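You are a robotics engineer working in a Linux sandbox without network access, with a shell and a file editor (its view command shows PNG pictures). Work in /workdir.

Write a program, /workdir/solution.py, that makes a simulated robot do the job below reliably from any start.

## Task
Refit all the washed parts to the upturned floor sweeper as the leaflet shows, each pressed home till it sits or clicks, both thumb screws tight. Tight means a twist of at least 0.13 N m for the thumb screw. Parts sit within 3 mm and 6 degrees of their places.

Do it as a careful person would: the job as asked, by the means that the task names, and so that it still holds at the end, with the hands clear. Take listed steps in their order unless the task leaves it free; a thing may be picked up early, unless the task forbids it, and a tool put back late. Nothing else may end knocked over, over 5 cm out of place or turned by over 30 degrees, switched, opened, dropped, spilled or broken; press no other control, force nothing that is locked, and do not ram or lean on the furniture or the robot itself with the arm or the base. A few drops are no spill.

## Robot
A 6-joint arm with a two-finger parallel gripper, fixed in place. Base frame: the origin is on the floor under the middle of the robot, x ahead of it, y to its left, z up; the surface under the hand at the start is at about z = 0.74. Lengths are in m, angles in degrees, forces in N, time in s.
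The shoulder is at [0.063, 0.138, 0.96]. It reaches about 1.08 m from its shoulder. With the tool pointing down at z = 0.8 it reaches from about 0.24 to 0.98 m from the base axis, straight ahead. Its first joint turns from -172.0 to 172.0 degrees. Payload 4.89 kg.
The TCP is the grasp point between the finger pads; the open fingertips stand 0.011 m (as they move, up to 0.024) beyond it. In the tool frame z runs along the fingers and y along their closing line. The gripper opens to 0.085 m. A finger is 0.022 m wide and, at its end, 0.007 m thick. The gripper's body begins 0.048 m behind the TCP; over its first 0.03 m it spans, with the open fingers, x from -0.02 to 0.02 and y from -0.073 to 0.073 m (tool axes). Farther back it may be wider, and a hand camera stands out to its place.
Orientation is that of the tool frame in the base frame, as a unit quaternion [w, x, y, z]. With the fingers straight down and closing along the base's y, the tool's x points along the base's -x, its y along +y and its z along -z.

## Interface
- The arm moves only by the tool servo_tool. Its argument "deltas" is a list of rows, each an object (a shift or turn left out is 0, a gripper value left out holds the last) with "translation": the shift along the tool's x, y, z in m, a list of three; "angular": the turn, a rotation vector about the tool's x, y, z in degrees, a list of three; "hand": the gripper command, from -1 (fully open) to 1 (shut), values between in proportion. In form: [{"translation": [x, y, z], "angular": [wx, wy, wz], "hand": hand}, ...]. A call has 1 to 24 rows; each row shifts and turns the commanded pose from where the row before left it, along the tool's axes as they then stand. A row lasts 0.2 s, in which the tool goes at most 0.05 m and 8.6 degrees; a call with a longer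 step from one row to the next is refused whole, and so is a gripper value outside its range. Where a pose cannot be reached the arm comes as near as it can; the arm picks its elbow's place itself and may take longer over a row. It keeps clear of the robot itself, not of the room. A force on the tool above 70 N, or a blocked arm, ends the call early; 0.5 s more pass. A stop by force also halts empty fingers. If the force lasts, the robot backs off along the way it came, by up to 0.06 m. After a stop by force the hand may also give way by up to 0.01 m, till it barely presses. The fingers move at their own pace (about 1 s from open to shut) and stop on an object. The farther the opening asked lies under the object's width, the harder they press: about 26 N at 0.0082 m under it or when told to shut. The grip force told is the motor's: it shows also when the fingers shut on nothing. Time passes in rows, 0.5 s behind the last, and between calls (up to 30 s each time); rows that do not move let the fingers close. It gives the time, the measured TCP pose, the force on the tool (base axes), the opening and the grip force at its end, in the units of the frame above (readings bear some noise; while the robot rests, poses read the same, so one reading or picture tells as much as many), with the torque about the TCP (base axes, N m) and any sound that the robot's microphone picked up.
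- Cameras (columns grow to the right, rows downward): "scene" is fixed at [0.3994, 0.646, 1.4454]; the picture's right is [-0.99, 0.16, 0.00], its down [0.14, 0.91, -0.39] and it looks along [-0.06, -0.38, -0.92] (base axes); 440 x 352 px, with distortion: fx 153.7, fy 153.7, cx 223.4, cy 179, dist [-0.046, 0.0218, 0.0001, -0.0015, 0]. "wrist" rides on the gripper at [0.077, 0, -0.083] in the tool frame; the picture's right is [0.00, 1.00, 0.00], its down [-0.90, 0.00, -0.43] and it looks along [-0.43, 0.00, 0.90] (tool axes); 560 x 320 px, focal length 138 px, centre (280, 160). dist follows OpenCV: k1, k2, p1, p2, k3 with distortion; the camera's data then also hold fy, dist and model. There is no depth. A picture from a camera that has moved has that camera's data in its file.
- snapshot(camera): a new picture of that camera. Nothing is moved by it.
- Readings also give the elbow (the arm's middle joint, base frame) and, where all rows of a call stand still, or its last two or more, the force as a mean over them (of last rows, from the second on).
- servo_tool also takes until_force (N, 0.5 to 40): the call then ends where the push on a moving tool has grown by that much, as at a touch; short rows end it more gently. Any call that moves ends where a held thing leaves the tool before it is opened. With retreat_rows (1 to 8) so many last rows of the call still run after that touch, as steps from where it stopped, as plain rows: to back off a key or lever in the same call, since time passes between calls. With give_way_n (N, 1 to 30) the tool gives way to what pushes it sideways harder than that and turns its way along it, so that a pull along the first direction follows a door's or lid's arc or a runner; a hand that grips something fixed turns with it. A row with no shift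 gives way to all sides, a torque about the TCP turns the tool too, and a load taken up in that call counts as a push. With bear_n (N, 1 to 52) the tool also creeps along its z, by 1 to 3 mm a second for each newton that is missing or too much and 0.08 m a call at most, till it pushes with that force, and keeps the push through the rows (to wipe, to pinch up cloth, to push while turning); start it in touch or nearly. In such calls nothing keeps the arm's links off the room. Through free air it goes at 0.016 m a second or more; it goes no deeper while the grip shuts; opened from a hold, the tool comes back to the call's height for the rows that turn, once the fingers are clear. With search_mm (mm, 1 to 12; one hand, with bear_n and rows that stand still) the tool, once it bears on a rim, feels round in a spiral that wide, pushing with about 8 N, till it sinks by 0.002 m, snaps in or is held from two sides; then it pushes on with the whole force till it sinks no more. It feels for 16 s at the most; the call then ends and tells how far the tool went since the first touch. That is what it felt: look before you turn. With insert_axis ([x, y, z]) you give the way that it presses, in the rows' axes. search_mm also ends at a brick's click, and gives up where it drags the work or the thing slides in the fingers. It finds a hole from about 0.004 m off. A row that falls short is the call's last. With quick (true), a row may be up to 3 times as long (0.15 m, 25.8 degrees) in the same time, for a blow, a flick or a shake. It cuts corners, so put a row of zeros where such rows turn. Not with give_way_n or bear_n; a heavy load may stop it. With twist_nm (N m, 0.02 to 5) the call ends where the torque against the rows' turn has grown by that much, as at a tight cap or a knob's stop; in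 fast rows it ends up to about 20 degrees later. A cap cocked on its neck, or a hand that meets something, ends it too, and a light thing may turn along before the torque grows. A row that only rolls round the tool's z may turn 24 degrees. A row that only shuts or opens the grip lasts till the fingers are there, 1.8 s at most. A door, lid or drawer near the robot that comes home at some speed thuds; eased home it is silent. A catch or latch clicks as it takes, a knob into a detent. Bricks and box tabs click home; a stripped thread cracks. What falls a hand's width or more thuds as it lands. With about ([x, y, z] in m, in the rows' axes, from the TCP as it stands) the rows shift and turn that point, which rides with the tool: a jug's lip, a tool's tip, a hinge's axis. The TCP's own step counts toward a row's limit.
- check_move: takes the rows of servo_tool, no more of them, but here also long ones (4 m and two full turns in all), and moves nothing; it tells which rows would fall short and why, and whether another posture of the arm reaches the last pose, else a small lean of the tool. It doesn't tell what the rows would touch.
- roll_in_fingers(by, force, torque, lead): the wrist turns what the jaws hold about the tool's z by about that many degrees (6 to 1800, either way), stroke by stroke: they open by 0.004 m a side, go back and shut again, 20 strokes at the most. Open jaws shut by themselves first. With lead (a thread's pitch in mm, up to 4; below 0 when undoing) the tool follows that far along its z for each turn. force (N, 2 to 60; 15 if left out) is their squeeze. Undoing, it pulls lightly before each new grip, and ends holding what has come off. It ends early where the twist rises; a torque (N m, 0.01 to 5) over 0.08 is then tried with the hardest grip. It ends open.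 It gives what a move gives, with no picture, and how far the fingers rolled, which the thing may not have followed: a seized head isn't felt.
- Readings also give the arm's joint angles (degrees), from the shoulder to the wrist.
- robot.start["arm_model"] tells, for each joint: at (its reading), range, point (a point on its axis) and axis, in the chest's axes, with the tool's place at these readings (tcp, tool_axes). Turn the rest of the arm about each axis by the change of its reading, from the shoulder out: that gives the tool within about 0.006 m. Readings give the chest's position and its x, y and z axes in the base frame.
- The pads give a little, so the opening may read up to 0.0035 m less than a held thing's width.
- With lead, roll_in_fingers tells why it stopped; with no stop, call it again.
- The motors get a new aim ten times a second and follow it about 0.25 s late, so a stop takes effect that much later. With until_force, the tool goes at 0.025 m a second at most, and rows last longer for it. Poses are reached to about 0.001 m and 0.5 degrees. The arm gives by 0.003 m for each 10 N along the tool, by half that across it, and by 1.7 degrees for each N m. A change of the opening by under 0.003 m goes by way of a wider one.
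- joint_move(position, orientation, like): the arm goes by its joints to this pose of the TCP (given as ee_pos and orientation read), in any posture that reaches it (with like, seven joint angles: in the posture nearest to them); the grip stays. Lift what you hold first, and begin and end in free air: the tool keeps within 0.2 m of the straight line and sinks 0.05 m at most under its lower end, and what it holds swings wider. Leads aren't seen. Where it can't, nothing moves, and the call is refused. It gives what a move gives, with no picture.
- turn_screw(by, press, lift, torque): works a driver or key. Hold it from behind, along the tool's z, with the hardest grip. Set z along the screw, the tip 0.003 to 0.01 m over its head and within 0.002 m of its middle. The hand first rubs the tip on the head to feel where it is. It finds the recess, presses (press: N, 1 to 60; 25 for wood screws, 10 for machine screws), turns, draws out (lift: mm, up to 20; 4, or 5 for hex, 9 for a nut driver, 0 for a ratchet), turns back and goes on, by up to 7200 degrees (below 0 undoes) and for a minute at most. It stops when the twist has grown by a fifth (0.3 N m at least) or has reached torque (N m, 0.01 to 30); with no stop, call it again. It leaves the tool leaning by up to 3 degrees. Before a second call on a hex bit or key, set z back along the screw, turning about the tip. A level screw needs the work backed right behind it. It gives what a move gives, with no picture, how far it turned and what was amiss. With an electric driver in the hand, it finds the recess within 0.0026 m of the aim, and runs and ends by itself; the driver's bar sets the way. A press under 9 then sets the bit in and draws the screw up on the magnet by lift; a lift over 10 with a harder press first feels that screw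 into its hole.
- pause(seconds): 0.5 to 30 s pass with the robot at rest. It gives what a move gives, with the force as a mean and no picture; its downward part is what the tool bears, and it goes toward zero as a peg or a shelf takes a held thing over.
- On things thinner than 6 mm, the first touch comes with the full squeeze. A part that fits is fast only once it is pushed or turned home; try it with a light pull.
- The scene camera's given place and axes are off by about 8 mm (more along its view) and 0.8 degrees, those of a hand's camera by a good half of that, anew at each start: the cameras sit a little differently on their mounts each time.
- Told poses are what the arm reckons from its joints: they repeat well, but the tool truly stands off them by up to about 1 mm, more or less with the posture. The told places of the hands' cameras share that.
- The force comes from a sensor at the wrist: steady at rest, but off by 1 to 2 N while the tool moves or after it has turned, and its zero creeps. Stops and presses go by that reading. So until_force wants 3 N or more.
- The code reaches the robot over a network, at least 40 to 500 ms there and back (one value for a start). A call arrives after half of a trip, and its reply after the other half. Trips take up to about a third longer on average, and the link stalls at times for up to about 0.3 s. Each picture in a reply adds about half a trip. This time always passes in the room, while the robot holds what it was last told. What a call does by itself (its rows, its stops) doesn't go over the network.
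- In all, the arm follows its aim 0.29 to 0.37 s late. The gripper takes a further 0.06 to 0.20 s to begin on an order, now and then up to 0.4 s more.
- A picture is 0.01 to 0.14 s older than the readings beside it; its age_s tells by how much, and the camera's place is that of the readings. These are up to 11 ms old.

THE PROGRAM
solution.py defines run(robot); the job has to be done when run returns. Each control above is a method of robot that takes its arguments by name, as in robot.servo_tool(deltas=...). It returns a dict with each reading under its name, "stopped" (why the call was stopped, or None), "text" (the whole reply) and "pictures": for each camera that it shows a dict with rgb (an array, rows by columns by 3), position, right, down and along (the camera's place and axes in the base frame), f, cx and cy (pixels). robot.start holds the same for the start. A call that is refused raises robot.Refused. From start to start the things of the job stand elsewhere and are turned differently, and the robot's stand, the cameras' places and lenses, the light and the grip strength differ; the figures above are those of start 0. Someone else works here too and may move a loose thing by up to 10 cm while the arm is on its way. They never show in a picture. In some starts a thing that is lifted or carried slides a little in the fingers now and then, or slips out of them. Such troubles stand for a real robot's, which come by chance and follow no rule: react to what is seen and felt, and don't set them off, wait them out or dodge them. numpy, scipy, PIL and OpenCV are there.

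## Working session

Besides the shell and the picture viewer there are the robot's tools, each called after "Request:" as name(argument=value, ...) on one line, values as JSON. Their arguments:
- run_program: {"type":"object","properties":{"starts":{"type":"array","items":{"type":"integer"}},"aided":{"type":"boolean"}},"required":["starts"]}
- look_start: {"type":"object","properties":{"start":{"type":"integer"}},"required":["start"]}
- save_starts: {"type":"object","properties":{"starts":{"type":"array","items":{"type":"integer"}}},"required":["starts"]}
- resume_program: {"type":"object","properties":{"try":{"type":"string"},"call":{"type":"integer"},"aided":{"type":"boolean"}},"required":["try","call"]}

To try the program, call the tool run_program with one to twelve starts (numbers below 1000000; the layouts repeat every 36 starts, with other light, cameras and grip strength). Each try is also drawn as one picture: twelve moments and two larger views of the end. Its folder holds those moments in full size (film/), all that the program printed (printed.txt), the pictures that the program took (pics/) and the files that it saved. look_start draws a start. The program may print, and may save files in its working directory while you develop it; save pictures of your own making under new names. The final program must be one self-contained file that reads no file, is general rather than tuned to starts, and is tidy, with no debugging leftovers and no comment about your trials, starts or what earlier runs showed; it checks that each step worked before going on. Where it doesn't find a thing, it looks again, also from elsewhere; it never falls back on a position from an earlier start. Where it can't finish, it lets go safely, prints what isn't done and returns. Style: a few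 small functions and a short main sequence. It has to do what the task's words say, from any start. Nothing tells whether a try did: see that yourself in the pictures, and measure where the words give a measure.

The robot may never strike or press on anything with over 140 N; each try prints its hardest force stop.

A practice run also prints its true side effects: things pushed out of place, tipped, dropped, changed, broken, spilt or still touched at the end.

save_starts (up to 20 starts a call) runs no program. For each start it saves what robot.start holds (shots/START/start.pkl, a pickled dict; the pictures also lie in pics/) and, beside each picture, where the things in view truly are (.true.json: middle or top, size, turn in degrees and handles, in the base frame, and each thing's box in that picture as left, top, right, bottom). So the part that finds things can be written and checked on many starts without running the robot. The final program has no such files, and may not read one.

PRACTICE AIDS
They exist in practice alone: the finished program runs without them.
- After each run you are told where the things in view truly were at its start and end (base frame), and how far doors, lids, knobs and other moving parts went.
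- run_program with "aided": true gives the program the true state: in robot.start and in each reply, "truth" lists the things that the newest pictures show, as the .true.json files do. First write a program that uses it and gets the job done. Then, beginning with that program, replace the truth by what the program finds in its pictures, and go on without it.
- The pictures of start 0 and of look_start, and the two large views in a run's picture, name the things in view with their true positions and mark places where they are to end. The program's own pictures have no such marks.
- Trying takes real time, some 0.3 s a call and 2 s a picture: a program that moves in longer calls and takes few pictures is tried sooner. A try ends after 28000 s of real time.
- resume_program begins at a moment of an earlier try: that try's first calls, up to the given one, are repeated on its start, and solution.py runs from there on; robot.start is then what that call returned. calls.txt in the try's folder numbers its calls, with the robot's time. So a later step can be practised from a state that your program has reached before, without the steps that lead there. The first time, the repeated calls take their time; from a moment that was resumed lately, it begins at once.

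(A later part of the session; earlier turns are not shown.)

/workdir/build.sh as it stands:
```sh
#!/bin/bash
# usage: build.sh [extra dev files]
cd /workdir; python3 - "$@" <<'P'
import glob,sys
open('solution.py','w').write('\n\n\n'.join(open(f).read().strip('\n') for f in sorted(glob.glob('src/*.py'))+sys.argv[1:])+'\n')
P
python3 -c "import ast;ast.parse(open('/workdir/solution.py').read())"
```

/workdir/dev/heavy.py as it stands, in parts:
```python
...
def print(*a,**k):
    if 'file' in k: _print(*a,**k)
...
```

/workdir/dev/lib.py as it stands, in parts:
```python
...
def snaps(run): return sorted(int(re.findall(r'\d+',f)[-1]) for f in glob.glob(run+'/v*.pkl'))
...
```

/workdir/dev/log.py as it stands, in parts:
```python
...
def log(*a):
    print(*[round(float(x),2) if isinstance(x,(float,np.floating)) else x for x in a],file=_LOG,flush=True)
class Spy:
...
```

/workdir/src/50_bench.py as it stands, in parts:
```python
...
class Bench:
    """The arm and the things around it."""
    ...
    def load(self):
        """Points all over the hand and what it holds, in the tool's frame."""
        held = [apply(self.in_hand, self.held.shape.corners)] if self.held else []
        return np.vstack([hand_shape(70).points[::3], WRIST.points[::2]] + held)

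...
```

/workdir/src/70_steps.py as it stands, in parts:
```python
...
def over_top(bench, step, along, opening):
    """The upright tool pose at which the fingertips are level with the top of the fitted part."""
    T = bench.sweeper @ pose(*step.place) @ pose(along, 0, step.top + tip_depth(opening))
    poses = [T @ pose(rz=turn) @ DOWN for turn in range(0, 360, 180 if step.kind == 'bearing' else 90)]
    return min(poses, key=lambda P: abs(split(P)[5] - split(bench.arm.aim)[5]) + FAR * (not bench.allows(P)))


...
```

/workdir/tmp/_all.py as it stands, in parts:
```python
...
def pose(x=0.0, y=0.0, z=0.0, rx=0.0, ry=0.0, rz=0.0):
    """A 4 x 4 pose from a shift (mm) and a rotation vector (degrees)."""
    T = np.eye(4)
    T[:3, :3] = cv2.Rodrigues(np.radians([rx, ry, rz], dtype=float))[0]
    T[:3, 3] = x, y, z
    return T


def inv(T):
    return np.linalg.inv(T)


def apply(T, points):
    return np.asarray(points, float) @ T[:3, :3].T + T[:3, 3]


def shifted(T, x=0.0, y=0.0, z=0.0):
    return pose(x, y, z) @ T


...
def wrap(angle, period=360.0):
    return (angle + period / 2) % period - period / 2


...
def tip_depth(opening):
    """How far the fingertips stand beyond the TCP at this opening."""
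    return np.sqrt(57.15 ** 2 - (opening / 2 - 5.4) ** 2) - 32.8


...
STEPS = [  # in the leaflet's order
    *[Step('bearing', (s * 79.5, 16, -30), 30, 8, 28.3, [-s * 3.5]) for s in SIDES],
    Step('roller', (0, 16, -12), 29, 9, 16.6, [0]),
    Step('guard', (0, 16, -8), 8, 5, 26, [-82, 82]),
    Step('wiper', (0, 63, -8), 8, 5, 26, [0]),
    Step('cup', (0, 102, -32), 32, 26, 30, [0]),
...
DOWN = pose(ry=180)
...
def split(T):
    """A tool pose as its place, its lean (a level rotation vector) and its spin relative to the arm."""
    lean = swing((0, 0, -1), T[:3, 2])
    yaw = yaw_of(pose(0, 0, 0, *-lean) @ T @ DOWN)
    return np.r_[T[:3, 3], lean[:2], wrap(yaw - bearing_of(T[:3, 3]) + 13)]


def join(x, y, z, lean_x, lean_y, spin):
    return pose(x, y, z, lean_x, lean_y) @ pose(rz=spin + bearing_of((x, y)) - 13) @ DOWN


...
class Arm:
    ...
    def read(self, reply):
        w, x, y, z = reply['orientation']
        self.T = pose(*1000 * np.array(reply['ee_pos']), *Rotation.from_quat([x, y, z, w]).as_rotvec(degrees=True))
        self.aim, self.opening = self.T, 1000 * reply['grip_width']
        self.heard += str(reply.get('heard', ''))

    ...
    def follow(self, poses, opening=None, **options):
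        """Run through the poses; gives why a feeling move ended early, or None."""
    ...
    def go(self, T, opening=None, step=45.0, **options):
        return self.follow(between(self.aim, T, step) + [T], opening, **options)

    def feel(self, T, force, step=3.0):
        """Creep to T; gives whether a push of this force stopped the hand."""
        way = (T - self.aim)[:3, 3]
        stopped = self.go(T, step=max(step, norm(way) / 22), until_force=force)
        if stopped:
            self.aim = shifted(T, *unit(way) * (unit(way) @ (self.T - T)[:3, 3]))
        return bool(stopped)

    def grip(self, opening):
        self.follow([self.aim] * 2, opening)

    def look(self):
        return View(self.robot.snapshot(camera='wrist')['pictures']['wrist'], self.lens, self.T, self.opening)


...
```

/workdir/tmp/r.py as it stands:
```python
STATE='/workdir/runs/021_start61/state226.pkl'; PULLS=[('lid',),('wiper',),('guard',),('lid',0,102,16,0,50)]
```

```bash
cd /workdir && ./py - <<'P'
from dev.lib import *
for run in sorted(glob.glob('/workdir/runs/0[12][0189]_*')):
    if not 19<=int(run.split('/')[3][:3])<29: continue
    txt=open(run+'/log.txt').read()
    segs=[s for s in txt.split('===== ')[1:] if s.startswith('lid')]
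    if not segs or 'proud' not in segs[-1]: continue
    seg=segs[-1]; n0=int(re.findall(r'#(\d+)',seg)[-1]); out=''
    for n in snaps(run):
        if n<n0: continue
        ts={t['name']:t for t in pickle.load(open(f'{run}/v{n:03d}.pkl','rb'))['truth'] or []}
        if 'dust cup lid' in ts and 'floor sweeper body' in ts:
            b,l=ts['floor sweeper body'],ts['dust cup lid']; B=pose(*np.array(b['centre'])*1000,rz=b['yaw'])
            out=f"{apply(inv(B),np.array(l['centre'])*1000).round(1)} yaw {wrap(l['yaw']-b['yaw'])} tilt {l['tilt']} {l['foot_top_z']} cup {wrap(ts['dust cup']['yaw']-b['yaw']) if 'dust cup' in ts else ''}"; break
    i=[k for k,l in enumerate(seg.splitlines()) if "'heard'" in l]; L=seg.splitlines()
    print(run[14:],re.findall(r"^proud (.*)",seg,re.M)[-1],[len(L)-k for k in i],re.findall(r'^end .*',seg,re.M)[-1][:36],re.findall(r'^slid .*',seg,re.M)[-1][:24],out)
P
```

```text
019_start11 [-0.28] snap [3] end 1.5 off [ 0.57 -0.08 -1.51 -0.05 slid [ 1.67  0.11  0.    
019_start14 [-0.23] snap [3] end 1.5 off [-0.03  0.82 -4.26  0.04 slid [-2.09 -0.14  0.    [ -0.  101.8  41. ] yaw -180.0 tilt 0 [0.81, 0.823] cup 0.0
019_start17 [0.04] snap, pop [3] end 1.5 off [ 0.63  0.13 -1.63 -0.17 slid [-0.54  0.19 -0.    
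019_start2 [0.94] snap [7] end 1.5 off [-0.07  0.09 -1.83 -0.01 slid [-1.35  0.15 -0.    [ -0.  103.2  42. ] yaw 0.0 tilt 0 [0.811, 0.824] cup -180.0
019_start21 [-0.06] popsnap [9, 3] end 1.5 off [-0.1   0.55 -1.34 -0.04 slid [-1.05 -0.1  -0.    
019_start25 [-0.07] snap [3] end 1.5 off [ 0.15 -0.59 -2.52  0.01 slid [ 0.15  0.13 -0.    [  0.  101.8  41. ] yaw -180.0 tilt 0 [0.81, 0.823] cup 0.0
019_start29 [0.04] snap [3] end 1.5 off [-0.25 -0.66 -2.33 -0.22 slid [-0.24  0.28 -0.    
019_start3 [0.16] snap [3] end 1.5 off [-0.36 -0.44 -1.26 -0.25 slid [-0.6  -0.29  0.    
019_start35 [0.01] snap [3] end 1.5 off [-0.45  0.25 -1.5   0.05 slid [ 1.22 -0.39 -0.    
019_start4 [0.15] snap [3] end 1.5 off [ 0.78  0.42 -2.14 -0.14 slid [ 1.69  0.06 -0.01  
019_start8 [-0.18] snap [3] end 1.5 off [-0.06 -0.11 -2.02  0.25 slid [ 0.5  -0.22 -0.    [  0.4 101.8  41. ] yaw 0.0 tilt 0 [0.81, 0.823] cup 0.0
019_start9 [0.88] snap [7] end 1.5 off [-0.21  0.35 -1.87 -0.   slid [-0.11  0.06 -0.    
020_start26 [1.05] snap [7] end 1.5 off [ 0.51 -0.02 -2.25 -0.06 slid [ 0.69  0.13 -1.88  
020_start27 [-0.17] snap [3] end 1.5 off [-0.36  0.04 -2.02  0.2  slid [-0.2   0.25 -2.12  
020_start32 [0.35] snap [3] end 1.5 off [-0.15  0.09 -1.55  0.19 slid [ 0.14  0.21  0.    
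020_start33 [0.35] snap [3] end 1.5 off [ 0.33 -0.14 -2.04  0.36 slid [-0.2  -0.3  -1.61  
020_start34 [0.05] snap [3] end 1.5 off [-0.23 -0.03 -1.34 -0.05 slid [-0.47 -0.28 -0.    
020_start42 [0.24] snap [3] end 1.5 off [-0.1   0.18 -2.03  0.05 slid [-0.03  0.08 -0.    
020_start46 [-0.11] snap [3] end 1.5 off [ 0.11 -0.59 -1.48 -0.04 slid [ 0.07 -0.23 -0.    
020_start48 [-0.29] popsnap [7, 3] end 1.5 off [-0.1   0.99 -2.51 -0.37 slid [ 0.03  0.21  0.    
020_start52 [-0.05] snap [3] end 1.5 off [-0.44 -0.45 -1.84 -0.09 slid [ 0.17 -0.12 -1.47  
020_start54 [-0.18] snap [3] end 1.5 off [-0.7   0.53 -1.41 -0.01 slid [ 0.35  0.07 -4.18  
020_start9 [-0.12] snap [3] end 1.5 off [-0.08 -0.33 -1.97  0.15 slid [-0.15  0.17 -1.56  
021_start33 [0.13] snap [3] end 1.5 off [ 0.5  -0.04 -7.22  0.05 slid [ 0.14 -0.4  -5.22  
021_start46 [-0.02] snap [3] end 1.5 off [-0.55 -0.11 -1.68  0.21 slid [-1.3  -0.27  0.01  
021_start51 [0.11] snap [3] end 1.5 off [-0.17  0.2  -1.71 -0.25 slid [-0.21  0.   -0.    
021_start60 [-0.47] snap, pop [3] end 1.5 off [ 0.16 -0.62 -2.19  0.07 slid [-0.15  0.22 -2.11  
021_start61 [1.05] snappop [7, 3] end 1.5 off [-0.4   0.03 -2.24  0.09 slid [-0.02 -0.33 -2.53  
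021_start62 [-0.19] snap [3] end 1.5 off [ 0.81  0.01 -2.01 -0.22 slid [ 1.78  0.11 -0.    
021_start63 [-0.19] snap [3] end 1.5 off [-0.05 -0.02 -1.8   0.02 slid [-0.13  0.02 -0.44  
021_start64 [0.09] snap [3] end 1.5 off [-0.11  0.06 -3.99  0.05 slid [-2.11 -0.28  0.01  
021_start67 [-0.46] snap [3] end 1.5 off [-0.    0.31 -1.93  0.24 slid [-0.16  0.42 -0.65  
021_start68 [0.05] snap [3] end 1.5 off [-0.1   0.12 -1.64  0.15 slid [-0.05  0.24 -0.    
028_start101 [1.] snap [7] end 1.5 off [ 0.23 -0.39 -1.69 -0.01 slid [-0.3   0.09 -1.86  
028_start92 [1.09] snap [7] end 1.5 off [ 0.66  0.13 -2.18 -0.18 slid [ 0.46  0.21  0.    
028_start93 [1.32] snap [7] end 1.5 off [-0.41  0.37 -2.4  -0.06 slid [-0.12  0.32 -2.12  
028_start94 [1.15] snappop [9, 3] end 1.5 off [ 0.24 -0.05 -2.95 -0.13 slid [ 1.52 -0.11  0.    
028_start95 [-0.03] snap [3] end 1.5 off [-0.02  0.04 -2.16  0.1  slid [-0.23  0.1  -1.55  
028_start96 [0.04] snap [3] end 1.5 off [-0.18  0.42 -2.03  0.01 slid [ 0.03 -0.32  0.02  [ -0.7 101.9  41. ] yaw -180.0 tilt 0 [0.81, 0.823] cup 1.0
028_start98 [-0.05] snap [3] end 1.5 off [-1.04 -0.12 -2.04  0.05 slid [-0.45 -0.14 -1.34  
```

```bash
cd /workdir && cat > dev/pull2.py <<'P'
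QUICK=False; DROP=0.0
def run(robot):
    robot=Spy(robot); bench=Bench(robot); arm=bench.arm
    d=pickle.load(open(STATE,'rb')); bench.sweeper=d['sweeper']
    for kind,force,search in PRESSES:
        arm.go(shifted(arm.aim,z=15))
        step=[s for s in STEPS if s.kind==kind][0]
        for along in step.presses:
            arm.heard=''; T=over_top(bench,step,along,0); arm.go(shifted(T,z=12),0); arm.feel(shifted(T,z=-14),force,5)
            print('press',kind,force,(inv(T)@arm.T)[:3,3],arm.heard); arm.heard=''
            if search:
                s=arm.follow([arm.aim]*2,bear_n=force,search_mm=search); print('  search',(inv(T)@arm.T)[:3,3],arm.heard,s); arm.heard=''
            arm.go(shifted(T,z=30)); print('  up',arm.heard)
P
echo "STATE='/workdir/runs/021_start61/state226.pkl'; PRESSES=[('lid',35,0),('lid',10,2),('lid',20,0),('lid',20,4),('lid',20,0),('lid',35,0)]" > tmp/r.py; bash build.sh dev/log.py dev/pull2.py tmp/r.py
```

```text
(no output)
```

Request:
resume_program(try="021_start61", call=226, aided=true)

```text
start 61: the program ran to its end; ended at 590 s after 26 calls; force stops 0; side effects: none; picture: runs/032_start61/film.png
truly, at the start (base frame, m): floor sweeper body middle [0.537, 0.381, 0.776], turned -45.0 degrees; roller bearing middle [0.137, 0.632, 0.754], turned -52.0 degrees; roller bearing middle [0.359, 0.654, 0.754], turned 35.0 degrees; brush roller middle [0.192, 0.691, 0.757], turned 149.0 degrees; battery pack middle [0.43, 0.614, 0.758], turned 40.0 degrees; battery cover middle [0.361, 0.565, 0.747], turned -38.0 degrees; pleated filter middle [0.761, -0.059, 0.757], turned 50.0 degrees; pleated filter middle [0.413, 0.696, 0.757], turned 50.0 degrees; wheel unit middle [0.881, 0.25, 0.769], turned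 41.0 degrees; corner brush middle [0.43, 0.825, 0.751], turned -51.0 degrees; thumb screw middle [0.214, 0.443, 0.756], turned 78.0 degrees; wheel unit middle [0.784, 0.316, 0.769], turned 56.0 degrees; corner brush middle [0.897, 0.4, 0.751], turned 26.0 degrees; thumb screw middle [0.243, 0.787, 0.756], turned 93.0 degrees; roller guard middle [0.66, 0.085, 0.753], turned -51.0 degrees; wiper strip middle [0.674, 0.169, 0.753], turned -48.0 degrees
truly, at the end (base frame, m): floor sweeper body middle [0.537, 0.381, 0.776], turned -45.0 degrees; brush roller middle [0.548, 0.393, 0.79], turned -45.0 degrees; battery pack middle [0.493, 0.338, 0.794], turned -45.0 degrees; battery cover middle [0.361, 0.565, 0.747], turned -38.0 degrees; corner brush middle [0.43, 0.825, 0.751], turned -51.0 degrees; thumb screw middle [0.214, 0.443, 0.756], turned 78.0 degrees; wheel unit middle [0.784, 0.316, 0.769], turned 56.0 degrees; thumb screw middle [0.243, 0.787, 0.756], turned 93.0 degrees; roller guard middle [0.548, 0.393, 0.807], turned -45.0 degrees; wiper strip middle [0.581, 0.426, 0.807], turned -45.0 degrees; front caster middle [0.508, 0.635, 0.761], turned -138.0 degrees; dust cup middle [0.609, 0.454, 0.792], turned -45.0 degrees; dust cup lid middle [0.609, 0.454, 0.818], turned 135.0 degrees; leaflet middle [0.707, 0.657, 0.873], turned -42.0 degrees; roller holder middle [0.257, 0.512, 0.753], turned -45.0 degrees
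press lid 35 [ 0.36  0.91 -0.65] 
  up 
press lid 10 [ 0.14 -0.15 -1.35] 
  search [ 0.78  0.77 -0.95]  None
  up 
press lid 20 [-0.07  0.91 -1.15] 
  up 
press lid 20 [-0.14  0.84 -1.05] 
  search [ 3.47  1.47 -0.85]  None
  up 
press lid 20 [-0.14  1.26 -1.05] 
  up 
press lid 35 [ 0.21  1.05 -0.55] 
  up
```

```bash
cd /workdir && cat > tmp/r.py <<'P'
QUICK=False; DROP=0.0
def run(robot):
    robot=Spy(robot); bench=Bench(robot); arm=bench.arm
    d=pickle.load(open('/workdir/runs/021_start61/state226.pkl','rb')); bench.sweeper=d['sweeper']
    step=[s for s in STEPS if s.kind=='lid'][0]
    for x,y in ((0,0),(-50,0),(50,0),(0,-25),(0,25),(0,0)):
        arm.heard=''; T=over_top(bench,step._replace(place=(0,102+y,8)),x,0); arm.go(shifted(T,z=8),0); arm.feel(shifted(T,z=-8),5,2)
        print('press',x,y,(inv(T)@arm.T)[:3,3],arm.heard); arm.go(shifted(T,z=8))
    arm.go(shifted(T,z=15),85)
    for spin in (-120,-30,60,150):
        arm.go(join(*T[:3,3]+(0,0,5),0,0,spin)); arm.look()
        print([t for t in robot.truth if 'cup' in t['name'] or 'body' in t['name']])
P
bash build.sh dev/log.py tmp/r.py
```

```text
(no output)
```

Request:
resume_program(try="021_start61", call=226, aided=true)

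```text
start 61: the program ran to its end; ended at 564 s after 27 calls; force stops 0; side effects: none; picture: runs/033_start61/film.png
truly, at the start (base frame, m): floor sweeper body middle [0.537, 0.381, 0.776], turned -45.0 degrees; roller bearing middle [0.137, 0.632, 0.754], turned -52.0 degrees; roller bearing middle [0.359, 0.654, 0.754], turned 35.0 degrees; brush roller middle [0.192, 0.691, 0.757], turned 149.0 degrees; battery pack middle [0.43, 0.614, 0.758], turned 40.0 degrees; battery cover middle [0.361, 0.565, 0.747], turned -38.0 degrees; pleated filter middle [0.761, -0.059, 0.757], turned 50.0 degrees; pleated filter middle [0.413, 0.696, 0.757], turned 50.0 degrees; wheel unit middle [0.881, 0.25, 0.769], turned 41.0 degrees; corner brush middle [0.43, 0.825, 0.751], turned -51.0 degrees; thumb screw middle [0.214, 0.443, 0.756], turned 78.0 degrees; wheel unit middle [0.784, 0.316, 0.769], turned 56.0 degrees; corner brush middle [0.897, 0.4, 0.751], turned 26.0 degrees; thumb screw middle [0.243, 0.787, 0.756], turned 93.0 degrees; roller guard middle [0.66, 0.085, 0.753], turned -51.0 degrees; wiper strip middle [0.674, 0.169, 0.753], turned -48.0 degrees
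truly, at the end (base frame, m): floor sweeper body middle [0.537, 0.381, 0.776], turned -45.0 degrees; brush roller middle [0.548, 0.393, 0.79], turned -45.0 degrees; battery pack middle [0.493, 0.338, 0.794], turned -45.0 degrees; battery cover middle [0.361, 0.565, 0.747], turned -38.0 degrees; corner brush middle [0.43, 0.825, 0.751], turned -51.0 degrees; thumb screw middle [0.214, 0.443, 0.756], turned 78.0 degrees; wheel unit middle [0.784, 0.316, 0.769], turned 56.0 degrees; thumb screw middle [0.243, 0.787, 0.756], turned 93.0 degrees; roller guard middle [0.548, 0.393, 0.807], turned -45.0 degrees; wiper strip middle [0.581, 0.426, 0.807], turned -45.0 degrees; front caster middle [0.508, 0.635, 0.761], turned -138.0 degrees; dust cup middle [0.609, 0.453, 0.792], turned -45.0 degrees; dust cup lid middle [0.609, 0.454, 0.818], turned 135.0 degrees; leaflet middle [0.707, 0.657, 0.873], turned -42.0 degrees; roller holder middle [0.257, 0.512, 0.753], turned -45.0 degrees
press 0 0 [ 0.    0.41 -1.15] 
press -50 0 [-0.29  0.33 -1.04] 
press 50 0 [ 0.15  0.21 -1.05] 
press 0 -25 [-0.43 -0.04 -0.94] 
press 0 25 [-0.06  0.09 -0.95] 
press 0 0 [ 0.28  0.27 -1.15] 
[{'name': 'floor sweeper body', 'centre': [0.537, 0.381, 0.776], 'size': [0.3, 0.3, 0.072], 'yaw': -45.0, 'tilt': 0, 'foot_top_z': [0.74, 0.812]}, {'name': 'dust cup', 'centre': [0.609, 0.453, 0.792], 'size': [0.11, 0.05, 0.044], 'yaw': -45.0, 'tilt': 0, 'foot_top_z': [0.77, 0.814]}, {'name': 'dust cup lid', 'centre': [0.609, 0.454, 0.818], 'size': [0.11, 0.05, 0.013], 'yaw': 135.0, 'tilt': 0, 'foot_top_z': [0.811, 0.824]}]
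[{'name': 'floor sweeper body', 'centre': [0.537, 0.381, 0.776], 'size': [0.3, 0.3, 0.072], 'yaw': -45.0, 'tilt': 0, 'foot_top_z': [0.74, 0.812]}, {'name': 'dust cup', 'centre': [0.609, 0.453, 0.792], 'size': [0.11, 0.05, 0.044], 'yaw': -45.0, 'tilt': 0, 'foot_top_z': [0.77, 0.814]}, {'name': 'dust cup lid', 'centre': [0.609, 0.454, 0.818], 'size': [0.11, 0.05, 0.013], 'yaw': 135.0, 'tilt': 0, 'foot_top_z': [0.811, 0.824]}]
[{'name': 'floor sweeper body', 'centre': [0.537, 0.381, 0.776], 'size': [0.3, 0.3, 0.072], 'yaw': -45.0, 'tilt': 0, 'foot_top_z': [0.74, 0.812]}, {'name': 'dust cup', 'centre': [0.609, 0.453, 0.792], 'size': [0.11, 0.05, 0.044], 'yaw': -45.0, 'tilt': 0, 'foot_top_z': [0.77, 0.814]}, {'name': 'dust cup lid', 'centre': [0.609, 0.454, 0.818], 'size': [0.11, 0.05, 0.013], 'yaw': 135.0, 'tilt': 0, 'foot_top_z': [0.811, 0.824]}]
[{'name': 'floor sweeper body', 'centre': [0.537, 0.381, 0.776], 'size': [0.3, 0.3, 0.072], 'yaw': -45.0, 'tilt': 0, 'foot_top_z': [0.74, 0.812]}, {'name': 'dust cup', 'centre': [0.609, 0.453, 0.792], 'size': [0.11, 0.05, 0.044], 'yaw': -45.0, 'tilt': 0, 'foot_top_z': [0.77, 0.814]}, {'name': 'dust cup lid', 'centre': [0.609, 0.454, 0.818], 'size': [0.11, 0.05, 0.013], 'yaw': 135.0, 'tilt': 0, 'foot_top_z': [0.811, 0.824]}]
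```

```bash
cd /workdir && cat > tmp/r.py <<'P'
QUICK=False; DROP=0.0
def run(robot):
    robot=Spy(robot); bench=Bench(robot); arm=bench.arm
    d=pickle.load(open('/workdir/runs/021_start61/state226.pkl','rb')); bench.sweeper=d['sweeper']
    Ts=[bench.sweeper@pose(0,102,16+tip_depth(50),rz=f)@DOWN for f in (0,180)]
    T=min(Ts,key=lambda P:abs(split(P)[5]-split(arm.aim)[5]))
    def tell(s):
        arm.look(); print(s,arm.heard,round(arm.T[2,3]-T[2,3],1),np.round(robot.last['force'],1),[(t['name'],t['foot_top_z']) for t in robot.truth if 'cup' in t['name']]); arm.heard=''
    arm.go(shifted(T,z=35),54); arm.feel(T,6); arm.grip(0); tell('gripped')
    for z in (1.5,3,6,12,20):
        arm.go(shifted(T,z=z),step=2); tell(f'up {z}')
        arm.feel(shifted(T,z=-8),10,2); tell('down')
P
bash build.sh dev/log.py tmp/r.py
```

```text
(no output)
```

Request:
resume_program(try="021_start61", call=226, aided=true)

```text
start 61: the program ran to its end; ended at 550 s after 24 calls; force stops 0; side effects: sweeper lid is still touched; picture: runs/034_start61/film.png
truly, at the start (base frame, m): floor sweeper body middle [0.537, 0.381, 0.776], turned -45.0 degrees; roller bearing middle [0.137, 0.632, 0.754], turned -52.0 degrees; roller bearing middle [0.359, 0.654, 0.754], turned 35.0 degrees; brush roller middle [0.192, 0.691, 0.757], turned 149.0 degrees; battery pack middle [0.43, 0.614, 0.758], turned 40.0 degrees; battery cover middle [0.361, 0.565, 0.747], turned -38.0 degrees; pleated filter middle [0.761, -0.059, 0.757], turned 50.0 degrees; pleated filter middle [0.413, 0.696, 0.757], turned 50.0 degrees; wheel unit middle [0.881, 0.25, 0.769], turned 41.0 degrees; corner brush middle [0.43, 0.825, 0.751], turned -51.0 degrees; thumb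 screw middle [0.214, 0.443, 0.756], turned 78.0 degrees; wheel unit middle [0.784, 0.316, 0.769], turned 56.0 degrees; corner brush middle [0.897, 0.4, 0.751], turned 26.0 degrees; thumb screw middle [0.243, 0.787, 0.756], turned 93.0 degrees; roller guard middle [0.66, 0.085, 0.753], turned -51.0 degrees; wiper strip middle [0.674, 0.169, 0.753], turned -48.0 degrees
truly, at the end (base frame, m): floor sweeper body middle [0.537, 0.381, 0.776], turned -45.0 degrees; brush roller middle [0.548, 0.393, 0.79], turned -45.0 degrees; battery pack middle [0.493, 0.338, 0.794], turned -45.0 degrees; battery cover middle [0.361, 0.565, 0.747], turned -38.0 degrees; corner brush middle [0.43, 0.825, 0.751], turned -51.0 degrees; thumb screw middle [0.214, 0.443, 0.756], turned 78.0 degrees; wheel unit middle [0.784, 0.316, 0.769], turned 56.0 degrees; thumb screw middle [0.243, 0.787, 0.756], turned 93.0 degrees; roller guard middle [0.548, 0.393, 0.807], turned -45.0 degrees; wiper strip middle [0.581, 0.426, 0.807], turned -45.0 degrees; front caster middle [0.508, 0.635, 0.761], turned -138.0 degrees; dust cup middle [0.609, 0.454, 0.792], turned -45.0 degrees; dust cup lid middle [0.609, 0.454, 0.818], turned 135.0 degrees; leaflet middle [0.707, 0.657, 0.873], turned -42.0 degrees; roller holder middle [0.257, 0.512, 0.753], turned -45.0 degrees
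gripped  0.8 [-0.4 -0.1  0.1] [('dust cup', [0.77, 0.814]), ('dust cup lid', [0.811, 0.824])]
up 1.5  2.2 [-1.   0.1  0.4] [('dust cup', [0.771, 0.815]), ('dust cup lid', [0.812, 0.825])]
down  0.9 [ 0.6 -0.2  0.6] [('dust cup', [0.77, 0.814]), ('dust cup lid', [0.811, 0.824])]
up 3  2.5 [ 0.2  0.  -0.7] [('dust cup', [0.772, 0.816]), ('dust cup lid', [0.813, 0.826])]
down  0.9 [-0.4  0.3  0.6] [('dust cup', [0.77, 0.814]), ('dust cup lid', [0.811, 0.824])]
up 6  5.3 [ 0.4 -0.3 -1.2] [('dust cup', [0.774, 0.818]), ('dust cup lid', [0.816, 0.829])]
down  0.8 [0.1 0.2 0.2] [('dust cup', [0.77, 0.814]), ('dust cup lid', [0.811, 0.824])]
up 12  12.0 [-0.2  0.  -1.4] [('dust cup', [0.781, 0.825]), ('dust cup lid', [0.822, 0.835])]
down  0.8 [0.  0.1 0.6] [('dust cup', [0.77, 0.814]), ('dust cup lid', [0.811, 0.824])]
up 20  19.6 [ 0.2  0.  -1. ] [('dust cup', [0.789, 0.833]), ('dust cup lid', [0.83, 0.843])]
down  0.9 [0.3 0.  0.6] [('dust cup', [0.77, 0.814]), ('dust cup lid', [0.811, 0.824])]
```

```bash
cd /workdir; python3 - <<'P'
import glob,re,collections
for kind in('cup','wheel','brush','lid'):
  rows=[]
  for f in sorted(glob.glob('/workdir/runs/0[12][0189]_*/log.txt')):
    if not 19<=int(f.split('/')[3][:3])<29: continue
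    for seg in open(f).read().split('===== ')[1:]:
        if seg.split()[0]!=kind or '\nend ' not in seg or 'proud' not in seg: continue
        L=seg.splitlines(); i=max(k for k,l in enumerate(L) if l.startswith('end '))
        g=[l for l in L if l.startswith('grip')][0]
        rows.append(('pop' in seg,f.split('/')[3],re.sub(' +',' ',re.findall(r'\[[^]]*\]',g)[0]+L[i][:52]+' | '+L[i+1][L[i+1].find('F ['):][:70])))
  for r in sorted(rows)[::-1][:sum(r[0] for r in rows)+(8 if kind in('cup','wheel') else 0)]: print(kind,*r)
P
grep -B14 -A8 "'pop'" $(grep -l "'pop'" runs/019*/log.txt runs/02[01]*/log.txt) | grep -B3 -A20 "===== brush" | head -5; for f in runs/019*/log.txt runs/02[01]*/log.txt; do awk '/===== brush/{p=1} p' $f | grep -B8 -A8 "'pop'" | cut -c1-250; done
```

```text
cup True 028_start95 [ 0. -0. 53.88 0. -0. 180. ]end 10.5 off [ 0.11 -0.91 -10.31 -0.16 -0.06 -0 | F [ 0.4 0.8 -0.5] w 54.0 g 0.0 {'heard': 'pop'}
cup True 028_start92 [ 0. -0. 53.88 0. -0. 180. ]end 11.0 off [ -0.2 -0. -11.23 -0.16 -0.07 -0 | F [-0.6 -0.1 -0.1] w 54.0 g 0.0 {'heard': 'pop'}
cup True 028_start101 [ 0. -0. 53.88 0. -0. 180. ]end 11.5 off [ -0.33 -0.22 -11.07 -0.11 0.05 -0 | F [-0.7 -0.4 -0.6] w 54.0 g 0.0 {'heard': 'pop'}
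cup True 021_start62 [ 0. -0. 53.88 0. -0. 180. ]end 11.0 off [ 0.25 0.07 -10.5 -0.23 0.35 0 | F [1.4 0.7 0.8] w 53.9 g 0.2 {'heard': 'pop'}
cup True 020_start52 [ 0. -0. 53.88 0. -0. 180. ]end 10.5 off [ 0.1 0.22 -10.21 -0.17 -0. 0 | F [-0.7 0.6 0.2] w 54.0 g 0.1 {'heard': 'pop'}
cup True 020_start26 [ 0. -0. 53.88 0. -0. 180. ]end 11.5 off [ 0.08 0.15 -11.61 0.04 -0.16 -0 | F [0.8 1. 0.9] w 54.0 g 0.1 {'heard': 'pop'}
cup False 028_start99 [ 0. -0. 53.88 0. -0. 180. ]end 10.5 off [ -0.24 0.02 -11.11 -0.31 -0.12 0 | F [ 0.8 -0.7 0.4] w 54.0 g 0.0 
cup False 028_start98 [-0. 0. 53.88 0. -0. 0. ]end 11.0 off [ -0.04 -0.23 -10.61 0. 0. 0 | F [-0.2 0.2 -0.3] w 54.0 g 0.2 
cup False 028_start97 [ 0. -0. 53.88 0. -0. 180. ]end 11.0 off [ -0.22 -0.04 -11.32 0.16 -0.2 0 | F [ 0.3 -0.3 -0.2] w 54.0 g 0.1 
cup False 028_start96 [-0. 0. 53.88 0. -0. 0. ]end 11.0 off [ 0.11 0.43 -12.71 -0.31 -0.12 -0 | F [0.1 0. 0.8] w 54.1 g 0.1 
cup False 028_start94 [-0. 0. 53.88 0. -0. 0. ]end 12.0 off [ -0.34 -0.13 -13.21 0.11 -0.04 0 | F [-0.2 0.3 0.1] w 53.9 g 0.0 
cup False 028_start93 [ 0. -0. 53.88 0. -0. 180. ]end 12.0 off [ 0.21 -0.19 -13.11 0.2 0.15 -0 | F [-0.1 -0.3 -0.5] w 54.0 g 0.0 
cup False 028_start100 [ 0. -0. 53.88 0. -0. 180. ]end 1.5 off [ 0.5 0.12 -2.22 -0.46 -0.19 -0.29] | F [-0.1 0.2 0.6] w 54.0 g 0.1 
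cup False 021_start68 [-0. 0. 53.88 0. -0. 0. ]end 10.0 off [ -0.06 -0.27 -10.12 -0.05 -0.1 0 | F [-0.4 -0.4 0.3] w 54.0 g 0.1 
wheel True 028_start98 [ 0. 0. 43.45 -0. -0. -90. ]end 14.5 off [ -0.05 -0.07 -14.57 0.06 0.15 -0 | F [ 0.4 -0.6 0.2] w 34.3 g 0.1 {'heard': 'pop'}
wheel True 028_start96 [ 0. 0. 43.45 -0. -0. -90. ]end 15.0 off [ -0.14 0.03 -15.12 0.25 -0.02 0 | F [ 0.1 0.1 -0.3] w 34.5 g 0.0 {'heard': 'pop'}
wheel True 028_start93 [ 0. 0. 43.45 -0. -0. -90. ]end 14.5 off [ 0.18 -0.23 -14.62 0.19 0.18 0 | F [ 0.6 -0.8 -0.8] w 35.3 g 0.1 {'heard': 'pop'}
wheel True 021_start33 [ 0. 0. 43.45 -0. -0. -90. ]end 15.0 off [ 0.07 -0.37 -15.05 -0.32 -0.14 -0 | F [-0.1 1.1 0.1] w 35.1 g 0.0 {'heard': 'pop'}
wheel True 020_start9 [ 0. 0. 43.45 -0. -0. -90. ]end 15.0 off [ -0.44 -0.06 -14.61 0.25 -0.02 -0 | F [ 0.6 -0.3 -1. ] w 34.4 g 0.1 {'heard': 'pop'}
wheel True 019_start35 [ 0. 0. 43.45 -0. -0. -90. ]end 15.0 off [ -0.36 -0.55 -14.7 -0.21 -0.1 0 | F [ 1.3 -0.2 -0.6] w 35.2 g 0.1 {'heard': 'pop'}
wheel True 019_start17 [ 0. 0. 43.45 -0. -0. -90. ]end 15.0 off [ -0.59 -0.03 -14.45 -0.05 0.1 -0 | F [ 0. 0.1 -0.3] w 35.3 g 0.0 {'heard': 'pop'}
wheel False 028_start99 [ 0. 0. 43.45 -0. -0. -90. ]end 14.5 off [ -0.69 0.68 -15.05 -0. -0.01 0 | F [-0.4 -0.2 -1.5] w 34.3 g 0.1 
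wheel False 028_start99 [ 0. 0. 43.45 -0. -0. -90. ]end 14.5 off [ -0.05 0.71 -15.05 -0. -0.01 0 | F [-2.1 2.2 -1. ] w 34.8 g 0.0 
wheel False 028_start98 [ 0. 0. 43.45 -0. -0. -90. ]end 16.5 off [ -0.11 -0.55 -17.05 -0.43 -0.17 0 | F [ 0.2 0. -0.1] w 34.3 g 0.0 
wheel False 028_start97 [ 0. 0. 43.45 -0. -0. -90. ]end 17.5 off [ -0.1 0.5 -17.84 -0.04 0.1 -0 | F [0.3 0. 0.1] w 34.3 g 0.1 
wheel False 028_start97 [ 0. 0. 43.45 -0. -0. -90. ]end 14.5 off [ 0. 0.02 -15.13 -0.15 0.05 -0 | F [-0.6 1.1 -0.2] w 34.0 g 0.0 
wheel False 028_start96 [ 0. 0. 43.45 -0. -0. -90. ]end 16.5 off [ -0.52 -0.56 -15.83 0.15 -0.07 0 | F [ 1. 0.1 -0.1] w 34.5 g 0.2 
wheel False 028_start95 [-0. -0. 43.45 0. -0. 90. ]end 17.0 off [ 0.26 0.02 -16.96 -0.01 -0.01 -0 | F [-0.4 0.2 -0.5] w 35.2 g 0.0 
wheel False 028_start95 [ 0. 0. 43.45 -0. -0. -90. ]end 14.5 off [ -0.45 0.07 -14.87 -0.01 -0.01 -0 | F [-1.9 1.6 -0.3] w 35.2 g 0.1 
brush True 019_start29 [ 6.67 3.85 28. -0. -0. -150. ]end 1.5 off [-1.25 0.26 -9.1 -0.15 0.06 -0.07] | F [0.7 0.6 0.8] w 23.2 g 44.6 STOP2: it sank and bears again, or is he
lid True 028_start94 [ 0. -0. 25.88 0. -0. 180. ]end 1.5 off [ 0.24 -0.05 -2.95 -0.13 -0.32 0.22] | F [0.6 1.9 1. ] w 50.0 g 23.9 STOP2: it sank and bears again, or is he
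lid True 021_start61 [ 0. -0. 25.88 0. -0. 180. ]end 1.5 off [-0.4 0.03 -2.24 0.09 -0.05 0.09] | F [-0.2 0.3 -0.3] w 54.0 g 0.1 {'heard': 'snap'}
lid True 021_start60 [ -2.76 0. 25.64 0. -10. 0. ]end 1.5 off [ 0.16 -0.62 -2.19 0.07 0.12 -0.13] | F [0.2 0.6 0.2] w 54.0 g 0.0 
lid True 020_start48 [ 0. -0. 25.88 0. -0. 180. ]end 1.5 off [-0.1 0.99 -2.51 -0.37 0.03 0.12] | F [-0.2 -0.1 -0.6] w 54.1 g 0.1 {'heard': 'pop'}
lid True 019_start21 [ 0. -0. 25.88 0. -0. 180. ]end 1.5 off [-0.1 0.55 -1.34 -0.04 -0.1 0.26] | F [ 0.2 -0.3 -0.5] w 54.1 g 0.1 
lid True 019_start17 [-0. 0. 25.88 0. -0. 0. ]end 1.5 off [ 0.63 0.13 -1.63 -0.17 0.2 -0.07] | F [ 0.1 0.1 -0.1] w 53.5 g 0.0 
runs/019_start29/log.txt-  #447 servo 7 {'until_force': 20} p [230.6 474.3 841.9] F [0.3 0.2 1.9] w 0.0 g 35.4 STOP7 {'heard': 'snap'}
runs/019_start29/log.txt-  #448 servo 2  p [230.6 473.9 855.3] F [ 0.2 -0.1 -0.4] w 0.0 g 36.2  
runs/019_start29/log.txt-proud [-0.09] snappopsnap
runs/019_start29/log.txt-===== brush [343.89 966.61 740.    -0.     0.    71.52]
--
track 0.66 [-1.88  0.07  0.    0.   -0.    0.51]
  #438 servo 2  p [223.9 467.  844. ] F [4.4 3.3 0. ] w 23.2 g 45.1  
  #439 servo 8 {'until_force': 5} p [224.3 467.7 839.1] F [-0.4  0.   0.4] w 23.2 g 45.3 STOP5 
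  #440 servo 5 {'until_force': 8} p [224.4 467.8 839.1] F [0.3 0.1 1.1] w 23.2 g 45.3 STOP4 
end 1.5 off [-1.25  0.26 -9.1  -0.15  0.06 -0.07]
  #441 servo 2 {'bear_n': 9, 'search_mm': 2.5, 'insert_axis': [-0.0, -0.0, 1.0]} p [223.9 465.  829. ] F [0.7 0.6 0.8] w 23.2 g 44.6 STOP2: it sank and bears again, or is held from two sides {'the tool went since the first touch': [-0.0001, -0.0023, 
off [ 1.05 -1.42  1.   -0.25 -0.6   0.08]
  #442 servo 2  p [223.8 464.9 829. ] F [0.4 0.  0. ] w 26.7 g 0.0  
  #443 servo 3  p [223.8 465.2 874.1] F [ 0.2  0.2 -0.6] w 26.7 g 0.0  {'heard': 'pop'}
  #444 snap t=1028
track 0.69 [ 1.42  0.14  0.    0.    0.   -0.99]
  #445 servo 2  p [223.8 465.2 874. ] F [ 0.2  0.  -0.5] w 0.0 g 36.1  
  #446 servo 2  p [230.4 474.1 855.9] F [ 0.2 -0.1 -0.1] w 0.0 g 36.7  
  #447 servo 7 {'until_force': 20} p [230.6 474.3 841.9] F [0.3 0.2 1.9] w 0.0 g 35.4 STOP7 {'heard': 'snap'}
  #448 servo 2  p [230.6 473.9 855.3] F [ 0.2 -0.1 -0.4] w 0.0 g 36.2  
proud [-0.09] snappopsnap
===== brush [343.89 966.61 740.    -0.     0.    71.52]
```

```bash
cd /workdir && cat > tmp/r.py <<'P'
QUICK=False; DROP=0.0
def run(robot):
    robot=Spy(robot); bench=Bench(robot); arm=bench.arm
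    d=pickle.load(open('/workdir/runs/021_start61/state226.pkl','rb')); bench.sweeper=d['sweeper']
    def tell(s):
        print(s,arm.heard,(inv(T)@arm.T)[:3,3],np.round(robot.last['force'],1),arm.opening); arm.heard=''
    for z in (11,9,7):
        Ts=[bench.sweeper@pose(0,102,z+tip_depth(50),rz=f)@DOWN for f in (0,180)]
        T=min(Ts,key=lambda P:abs(split(P)[5]-split(arm.aim)[5]))
        arm.go(shifted(T,z=25),53.5); arm.feel(T,6); tell('at'); arm.grip(0); tell('gripped')
        arm.feel(shifted(T,z=-8),10,2); tell('down'); arm.grip(arm.opening+3.5); tell('open'); arm.go(shifted(T,z=25),step=6); tell('up')
    step=[s for s in STEPS if s.kind=='wiper'][0]
    T=over_top(bench,step,0,0); arm.go(shifted(T,z=15),0); arm.feel(shifted(T,z=-14),8,1.5); tell('wiper'); arm.go(shifted(T,z=25))
P
bash build.sh dev/log.py tmp/r.py
```

```text
(no output)
```

Request:
resume_program(try="021_start61", call=226, aided=true)

```text
start 61: the program ran to its end; ended at 561 s after 21 calls; force stops 0; side effects: none; picture: runs/035_start61/film.png
truly, at the start (base frame, m): floor sweeper body middle [0.537, 0.381, 0.776], turned -45.0 degrees; roller bearing middle [0.137, 0.632, 0.754], turned -52.0 degrees; roller bearing middle [0.359, 0.654, 0.754], turned 35.0 degrees; brush roller middle [0.192, 0.691, 0.757], turned 149.0 degrees; battery pack middle [0.43, 0.614, 0.758], turned 40.0 degrees; battery cover middle [0.361, 0.565, 0.747], turned -38.0 degrees; pleated filter middle [0.761, -0.059, 0.757], turned 50.0 degrees; pleated filter middle [0.413, 0.696, 0.757], turned 50.0 degrees; wheel unit middle [0.881, 0.25, 0.769], turned 41.0 degrees; corner brush middle [0.43, 0.825, 0.751], turned -51.0 degrees; thumb screw middle [0.214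, 0.443, 0.756], turned 78.0 degrees; wheel unit middle [0.784, 0.316, 0.769], turned 56.0 degrees; corner brush middle [0.897, 0.4, 0.751], turned 26.0 degrees; thumb screw middle [0.243, 0.787, 0.756], turned 93.0 degrees; roller guard middle [0.66, 0.085, 0.753], turned -51.0 degrees; wiper strip middle [0.674, 0.169, 0.753], turned -48.0 degrees
truly, at the end (base frame, m): floor sweeper body middle [0.537, 0.381, 0.776], turned -45.0 degrees; brush roller middle [0.548, 0.393, 0.79], turned -45.0 degrees; battery pack middle [0.493, 0.338, 0.794], turned -45.0 degrees; battery cover middle [0.361, 0.565, 0.747], turned -38.0 degrees; corner brush middle [0.43, 0.825, 0.751], turned -51.0 degrees; thumb screw middle [0.214, 0.443, 0.756], turned 78.0 degrees; wheel unit middle [0.784, 0.316, 0.769], turned 56.0 degrees; corner brush middle [0.897, 0.4, 0.751], turned 26.0 degrees; thumb screw middle [0.243, 0.787, 0.756], turned 93.0 degrees; roller guard middle [0.548, 0.393, 0.807], turned -45.0 degrees; wiper strip middle [0.581, 0.426, 0.807], turned -45.0 degrees; front caster middle [0.508, 0.635, 0.761], turned -138.0 degrees; dust cup middle [0.609, 0.454, 0.792], turned -45.0 degrees; dust cup lid middle [0.609, 0.454, 0.818], turned 135.0 degrees; leaflet middle [0.707, 0.657, 0.873], turned -42.0 degrees; roller holder middle [0.257, 0.512, 0.753], turned -45.0 degrees
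at  [-0.07  0.34 -0.76] [-0.1  0.5  1.4] 53.199999999999996
gripped  [ 0.35  0.06 -1.16] [0.6 0.3 2.8] 50.0
down  [ 0.28  0.13 -1.16] [0.  0.  1.2] 50.0
open  [ 0.35  0.06 -1.16] [-0.1  0.  -0.1] 54.0
up  [ -0.28   0.27 -24.86] [-0.3 -0.3 -0.6] 54.0
at  [-0.92  0.2  -2.66] [-0.3 -0.1  1.6] 54.0
gripped  [-0.78  0.34 -3.06] [-0.6 -0.3  2.6] 50.0
down  [-0.78  0.34 -3.16] [ 0.2 -0.1  0.9] 50.0
open  [-0.78  0.34 -3.16] [ 0.4 -0.1 -0.3] 54.0
up  [ -0.78   0.06 -25.06] [-0.3  0.  -0.5] 54.0
at  [-0.42  0.27 -4.56] [0.1 0.1 2. ] 54.0
gripped  [-0.49  0.06 -5.06] [-0.4  0.3  2.5] 50.0
down  [-0.56  0.13 -5.06] [0.3 0.  1.5] 50.0
open  [-0.56  0.13 -5.06] [-0.1 -0.2  0. ] 54.0
up  [ -0.42   0.13 -25.16] [ 0.2 -0.1 -0.4] 54.0
wiper  [ 0.21  0.31 -0.14] [ 0.4 -0.1  1.2] 0.0
```

```bash
cd /workdir && cat > tmp/r.py <<'P'
QUICK=False; DROP=0.0
def run(robot):
    robot=Spy(robot); bench=Bench(robot); arm=bench.arm
    d=pickle.load(open('/workdir/runs/021_start61/state226.pkl','rb')); bench.sweeper=d['sweeper']
    def tell(s):
        h=arm.heard; print(s,arm.heard,(inv(T)@arm.T)[:3,3],np.round(robot.last['force'],1),arm.opening); arm.heard=''; return h
    S={s.kind:s for s in STEPS}
    T=over_top(bench,S['lid'],0,0)
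    for force,st in ((4,1),(6,1.2),(8,1.2),(12,1.2),(16,1.2),(20,1.2),(25,1.2),(35,1.2),(20,5),(35,5)):
        arm.go(shifted(T,z=10),0); arm.feel(shifted(T,z=-14),force,st)
        if 'pop' in tell(f'lid {force} {st}'): break
    arm.go(shifted(T,z=20))
    for lean in (8,14):
        Ts=[bench.sweeper@pose(0,77,15,rx=-lean)@pose(0,25,tip_depth(50),rz=f)@DOWN for f in (0,180)]
        T=min(Ts,key=lambda P:abs(split(P)[5]-split(arm.aim)[5]))
        arm.go(shifted(T,z=25),57); arm.feel(T,6); tell('at'); arm.grip(0); tell('gripped')
        arm.feel(shifted(T,z=-8),12,1); tell('down'); arm.grip(arm.opening+3.5); tell('open'); arm.go(shifted(T,z=25),step=6); tell('up')
    T=over_top(bench,S['wiper'],0,0); arm.go(shifted(T,z=15),0); arm.feel(shifted(T,z=-14),8,1.5); tell('wiper'); arm.go(shifted(T,z=25))
P
bash build.sh dev/log.py tmp/r.py
```

```text
(no output)
```

Request:
resume_program(try="021_start61", call=224, aided=true)

```text
start 61: the program ran to its end; ended at 593 s after 32 calls; force stops 0; side effects: none; picture: runs/036_start61/film.png
truly, at the start (base frame, m): floor sweeper body middle [0.537, 0.381, 0.776], turned -45.0 degrees; roller bearing middle [0.137, 0.632, 0.754], turned -52.0 degrees; roller bearing middle [0.359, 0.654, 0.754], turned 35.0 degrees; brush roller middle [0.192, 0.691, 0.757], turned 149.0 degrees; battery pack middle [0.43, 0.614, 0.758], turned 40.0 degrees; battery cover middle [0.361, 0.565, 0.747], turned -38.0 degrees; pleated filter middle [0.761, -0.059, 0.757], turned 50.0 degrees; pleated filter middle [0.413, 0.696, 0.757], turned 50.0 degrees; wheel unit middle [0.881, 0.25, 0.769], turned 41.0 degrees; corner brush middle [0.43, 0.825, 0.751], turned -51.0 degrees; thumb screw middle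 [0.214, 0.443, 0.756], turned 78.0 degrees; wheel unit middle [0.784, 0.316, 0.769], turned 56.0 degrees; corner brush middle [0.897, 0.4, 0.751], turned 26.0 degrees; thumb screw middle [0.243, 0.787, 0.756], turned 93.0 degrees; roller guard middle [0.66, 0.085, 0.753], turned -51.0 degrees; wiper strip middle [0.674, 0.169, 0.753], turned -48.0 degrees
truly, at the end (base frame, m): floor sweeper body middle [0.537, 0.381, 0.776], turned -45.0 degrees; brush roller middle [0.548, 0.393, 0.79], turned -45.0 degrees; battery pack middle [0.493, 0.338, 0.794], turned -45.0 degrees; battery cover middle [0.361, 0.565, 0.747], turned -38.0 degrees; corner brush middle [0.43, 0.825, 0.751], turned -51.0 degrees; thumb screw middle [0.214, 0.443, 0.756], turned 78.0 degrees; wheel unit middle [0.784, 0.316, 0.769], turned 56.0 degrees; corner brush middle [0.897, 0.4, 0.751], turned 26.0 degrees; thumb screw middle [0.243, 0.787, 0.756], turned 93.0 degrees; roller guard middle [0.548, 0.393, 0.807], turned -45.0 degrees; wiper strip middle [0.581, 0.426, 0.807], turned -45.0 degrees; front caster middle [0.508, 0.635, 0.761], turned -138.0 degrees; dust cup middle [0.609, 0.454, 0.792], turned -45.0 degrees; dust cup lid middle [0.609, 0.454, 0.818], turned 135.0 degrees; leaflet middle [0.707, 0.657, 0.873], turned -42.0 degrees; roller holder middle [0.257, 0.512, 0.753], turned -45.0 degrees
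lid 4 1  [-0.14  0.13 -1.35] [0.2 0.1 0.4] 0.0
lid 6 1.2  [-0.07  0.34 -1.25] [ 0.3 -0.1  0.9] 0.0
lid 8 1.2  [-0.71 -0.01 -1.25] [ 0.  -0.1  1.2] 0.0
lid 12 1.2  [-0.35  0.34 -1.25] [0.  0.  1.5] 0.0
lid 16 1.2  [-0.28  0.27 -1.25] [0.5 0.1 1.3] 0.0
lid 20 1.2  [-0.21  0.62 -1.15] [-0.1  0.2  0.9] 0.0
lid 25 1.2  [ 0.28  0.69 -1.05] [-0.3 -0.3  3. ] 0.0
lid 35 1.2 pop [-0.21  0.77 -0.75] [-6.1 -3.1 29.5] 0.0
at  [ 0.14  0.34 -0.69] [0.3 0.3 0.3] 57.2
gripped  [ 0.28 -0.14 -1.13] [-1.1 -2.6  0.5] 50.8
down  [ 0.36 -0.2  -1.02] [-0.2 -0.2  1.2] 50.8
open  [ 0.28 -0.27 -1.01] [-0.1 -0.2 -0.1] 54.4
up  [  0.22  -3.27 -23.82] [-0.1  0.2 -0.5] 54.4
at  [-0.14  0.87  0.89] [ 0.3  0.5 -0.2] 57.6
gripped  [ 0.   -0.08 -0.01] [-3.4 -3.1  3.2] 52.400000000000006
down  [ 0.07 -0.17 -0.09] [-0.3 -0.7  1. ] 52.400000000000006
open  [ 0.07 -0.15  0.01] [ 0.  -0.1 -0.3] 56.0
up  [ -0.07  -5.5  -23.18] [-0.3  0.1 -0.5] 56.0
wiper  [-0.01  0.66 -0.24] [0.2 0.  1.2] 0.0
```

```bash
cd /workdir && sed -i 's/arm.feel(shifted(T,z=-14),force,5)/arm.feel(shifted(T,z=-14),force,1.5)/' dev/pull2.py; echo "STATE='/workdir/runs/021_start62/state151.pkl'; PRESSES=[('wiper',4,0),('wiper',8,0),('wiper',20,0),('wiper',35,0),('cup',35,0),('guard',35,0)]" > tmp/r.py; bash build.sh dev/log.py dev/pull2.py tmp/r.py
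```

```text
(no output)
```

Request:
resume_program(try="021_start62", call=151, aided=true)

```text
start 62: the program ran to its end; ended at 421 s after 27 calls; force stops 0; side effects: none; picture: runs/037_start62/film.png
truly, at the start (base frame, m): floor sweeper body middle [0.473, 0.455, 0.776], turned -48.0 degrees; roller bearing middle [0.042, 0.635, 0.754], turned 108.0 degrees; roller bearing middle [0.065, 0.783, 0.754], turned -127.0 degrees; brush roller middle [0.204, 0.601, 0.762], turned -41.0 degrees; battery pack middle [0.228, 0.769, 0.758], turned -28.0 degrees; battery cover middle [0.275, 0.636, 0.747], turned -45.0 degrees; pleated filter middle [0.929, 0.366, 0.757], turned -84.0 degrees; pleated filter middle [0.083, 0.703, 0.757], turned -31.0 degrees; wheel unit middle [0.682, 0.061, 0.769], turned 108.0 degrees; corner brush middle [0.382, 0.799, 0.751], turned -163.0 degrees; thumb screw middle [0.41, 0.665, 0.756], turned 69.0 degrees; wheel unit middle [0.853, 0.412, 0.769], turned 127.0 degrees; corner brush middle [0.745, 0.34, 0.751], turned 173.0 degrees; thumb screw middle [0.348, 0.727, 0.756], turned -3.0 degrees; roller guard middle [0.567, 0.163, 0.753], turned -41.0 degrees; wiper strip middle [0.645, 0.213, 0.753], turned -42.0 degrees
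truly, at the end (base frame, m): floor sweeper body middle [0.473, 0.455, 0.776], turned -48.0 degrees; brush roller middle [0.485, 0.466, 0.79], turned 132.0 degrees; battery pack middle [0.228, 0.769, 0.758], turned -28.0 degrees; battery cover middle [0.275, 0.636, 0.747], turned -45.0 degrees; pleated filter middle [0.083, 0.703, 0.757], turned -31.0 degrees; wheel unit middle [0.682, 0.061, 0.769], turned 108.0 degrees; corner brush middle [0.382, 0.799, 0.751], turned -163.0 degrees; thumb screw middle [0.41, 0.665, 0.756], turned 69.0 degrees; wheel unit middle [0.853, 0.412, 0.769], turned 127.0 degrees; thumb screw middle [0.348, 0.727, 0.756], turned -3.0 degrees; roller guard middle [0.485, 0.466, 0.807], turned -49.0 degrees; wiper strip middle [0.52, 0.497, 0.807], turned -48.0 degrees; front caster middle [0.314, 0.931, 0.761], turned -135.0 degrees; dust cup middle [0.549, 0.523, 0.792], turned -48.0 degrees; dust cup lid middle [0.798, 0.19, 0.746], turned -50.0 degrees; leaflet middle [0.668, 0.664, 0.873], turned -43.0 degrees
press wiper 4 [0.17 0.53 0.1 ] snap
  up 
press wiper 8 [-0.05  0.33 -0.1 ] 
  up 
press wiper 20 [ 0.22  0.17 -0.2 ] 
  up 
press wiper 35 [-0.78 -0.05  0.1 ] 
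  up 
press cup 35 [-0.67 -0.03  0.49] 
  up 
press guard 35 [ 0.15 -0.15  0.11] 
  up 
press guard 35 [0.01 0.18 0.1 ] 
  up
```

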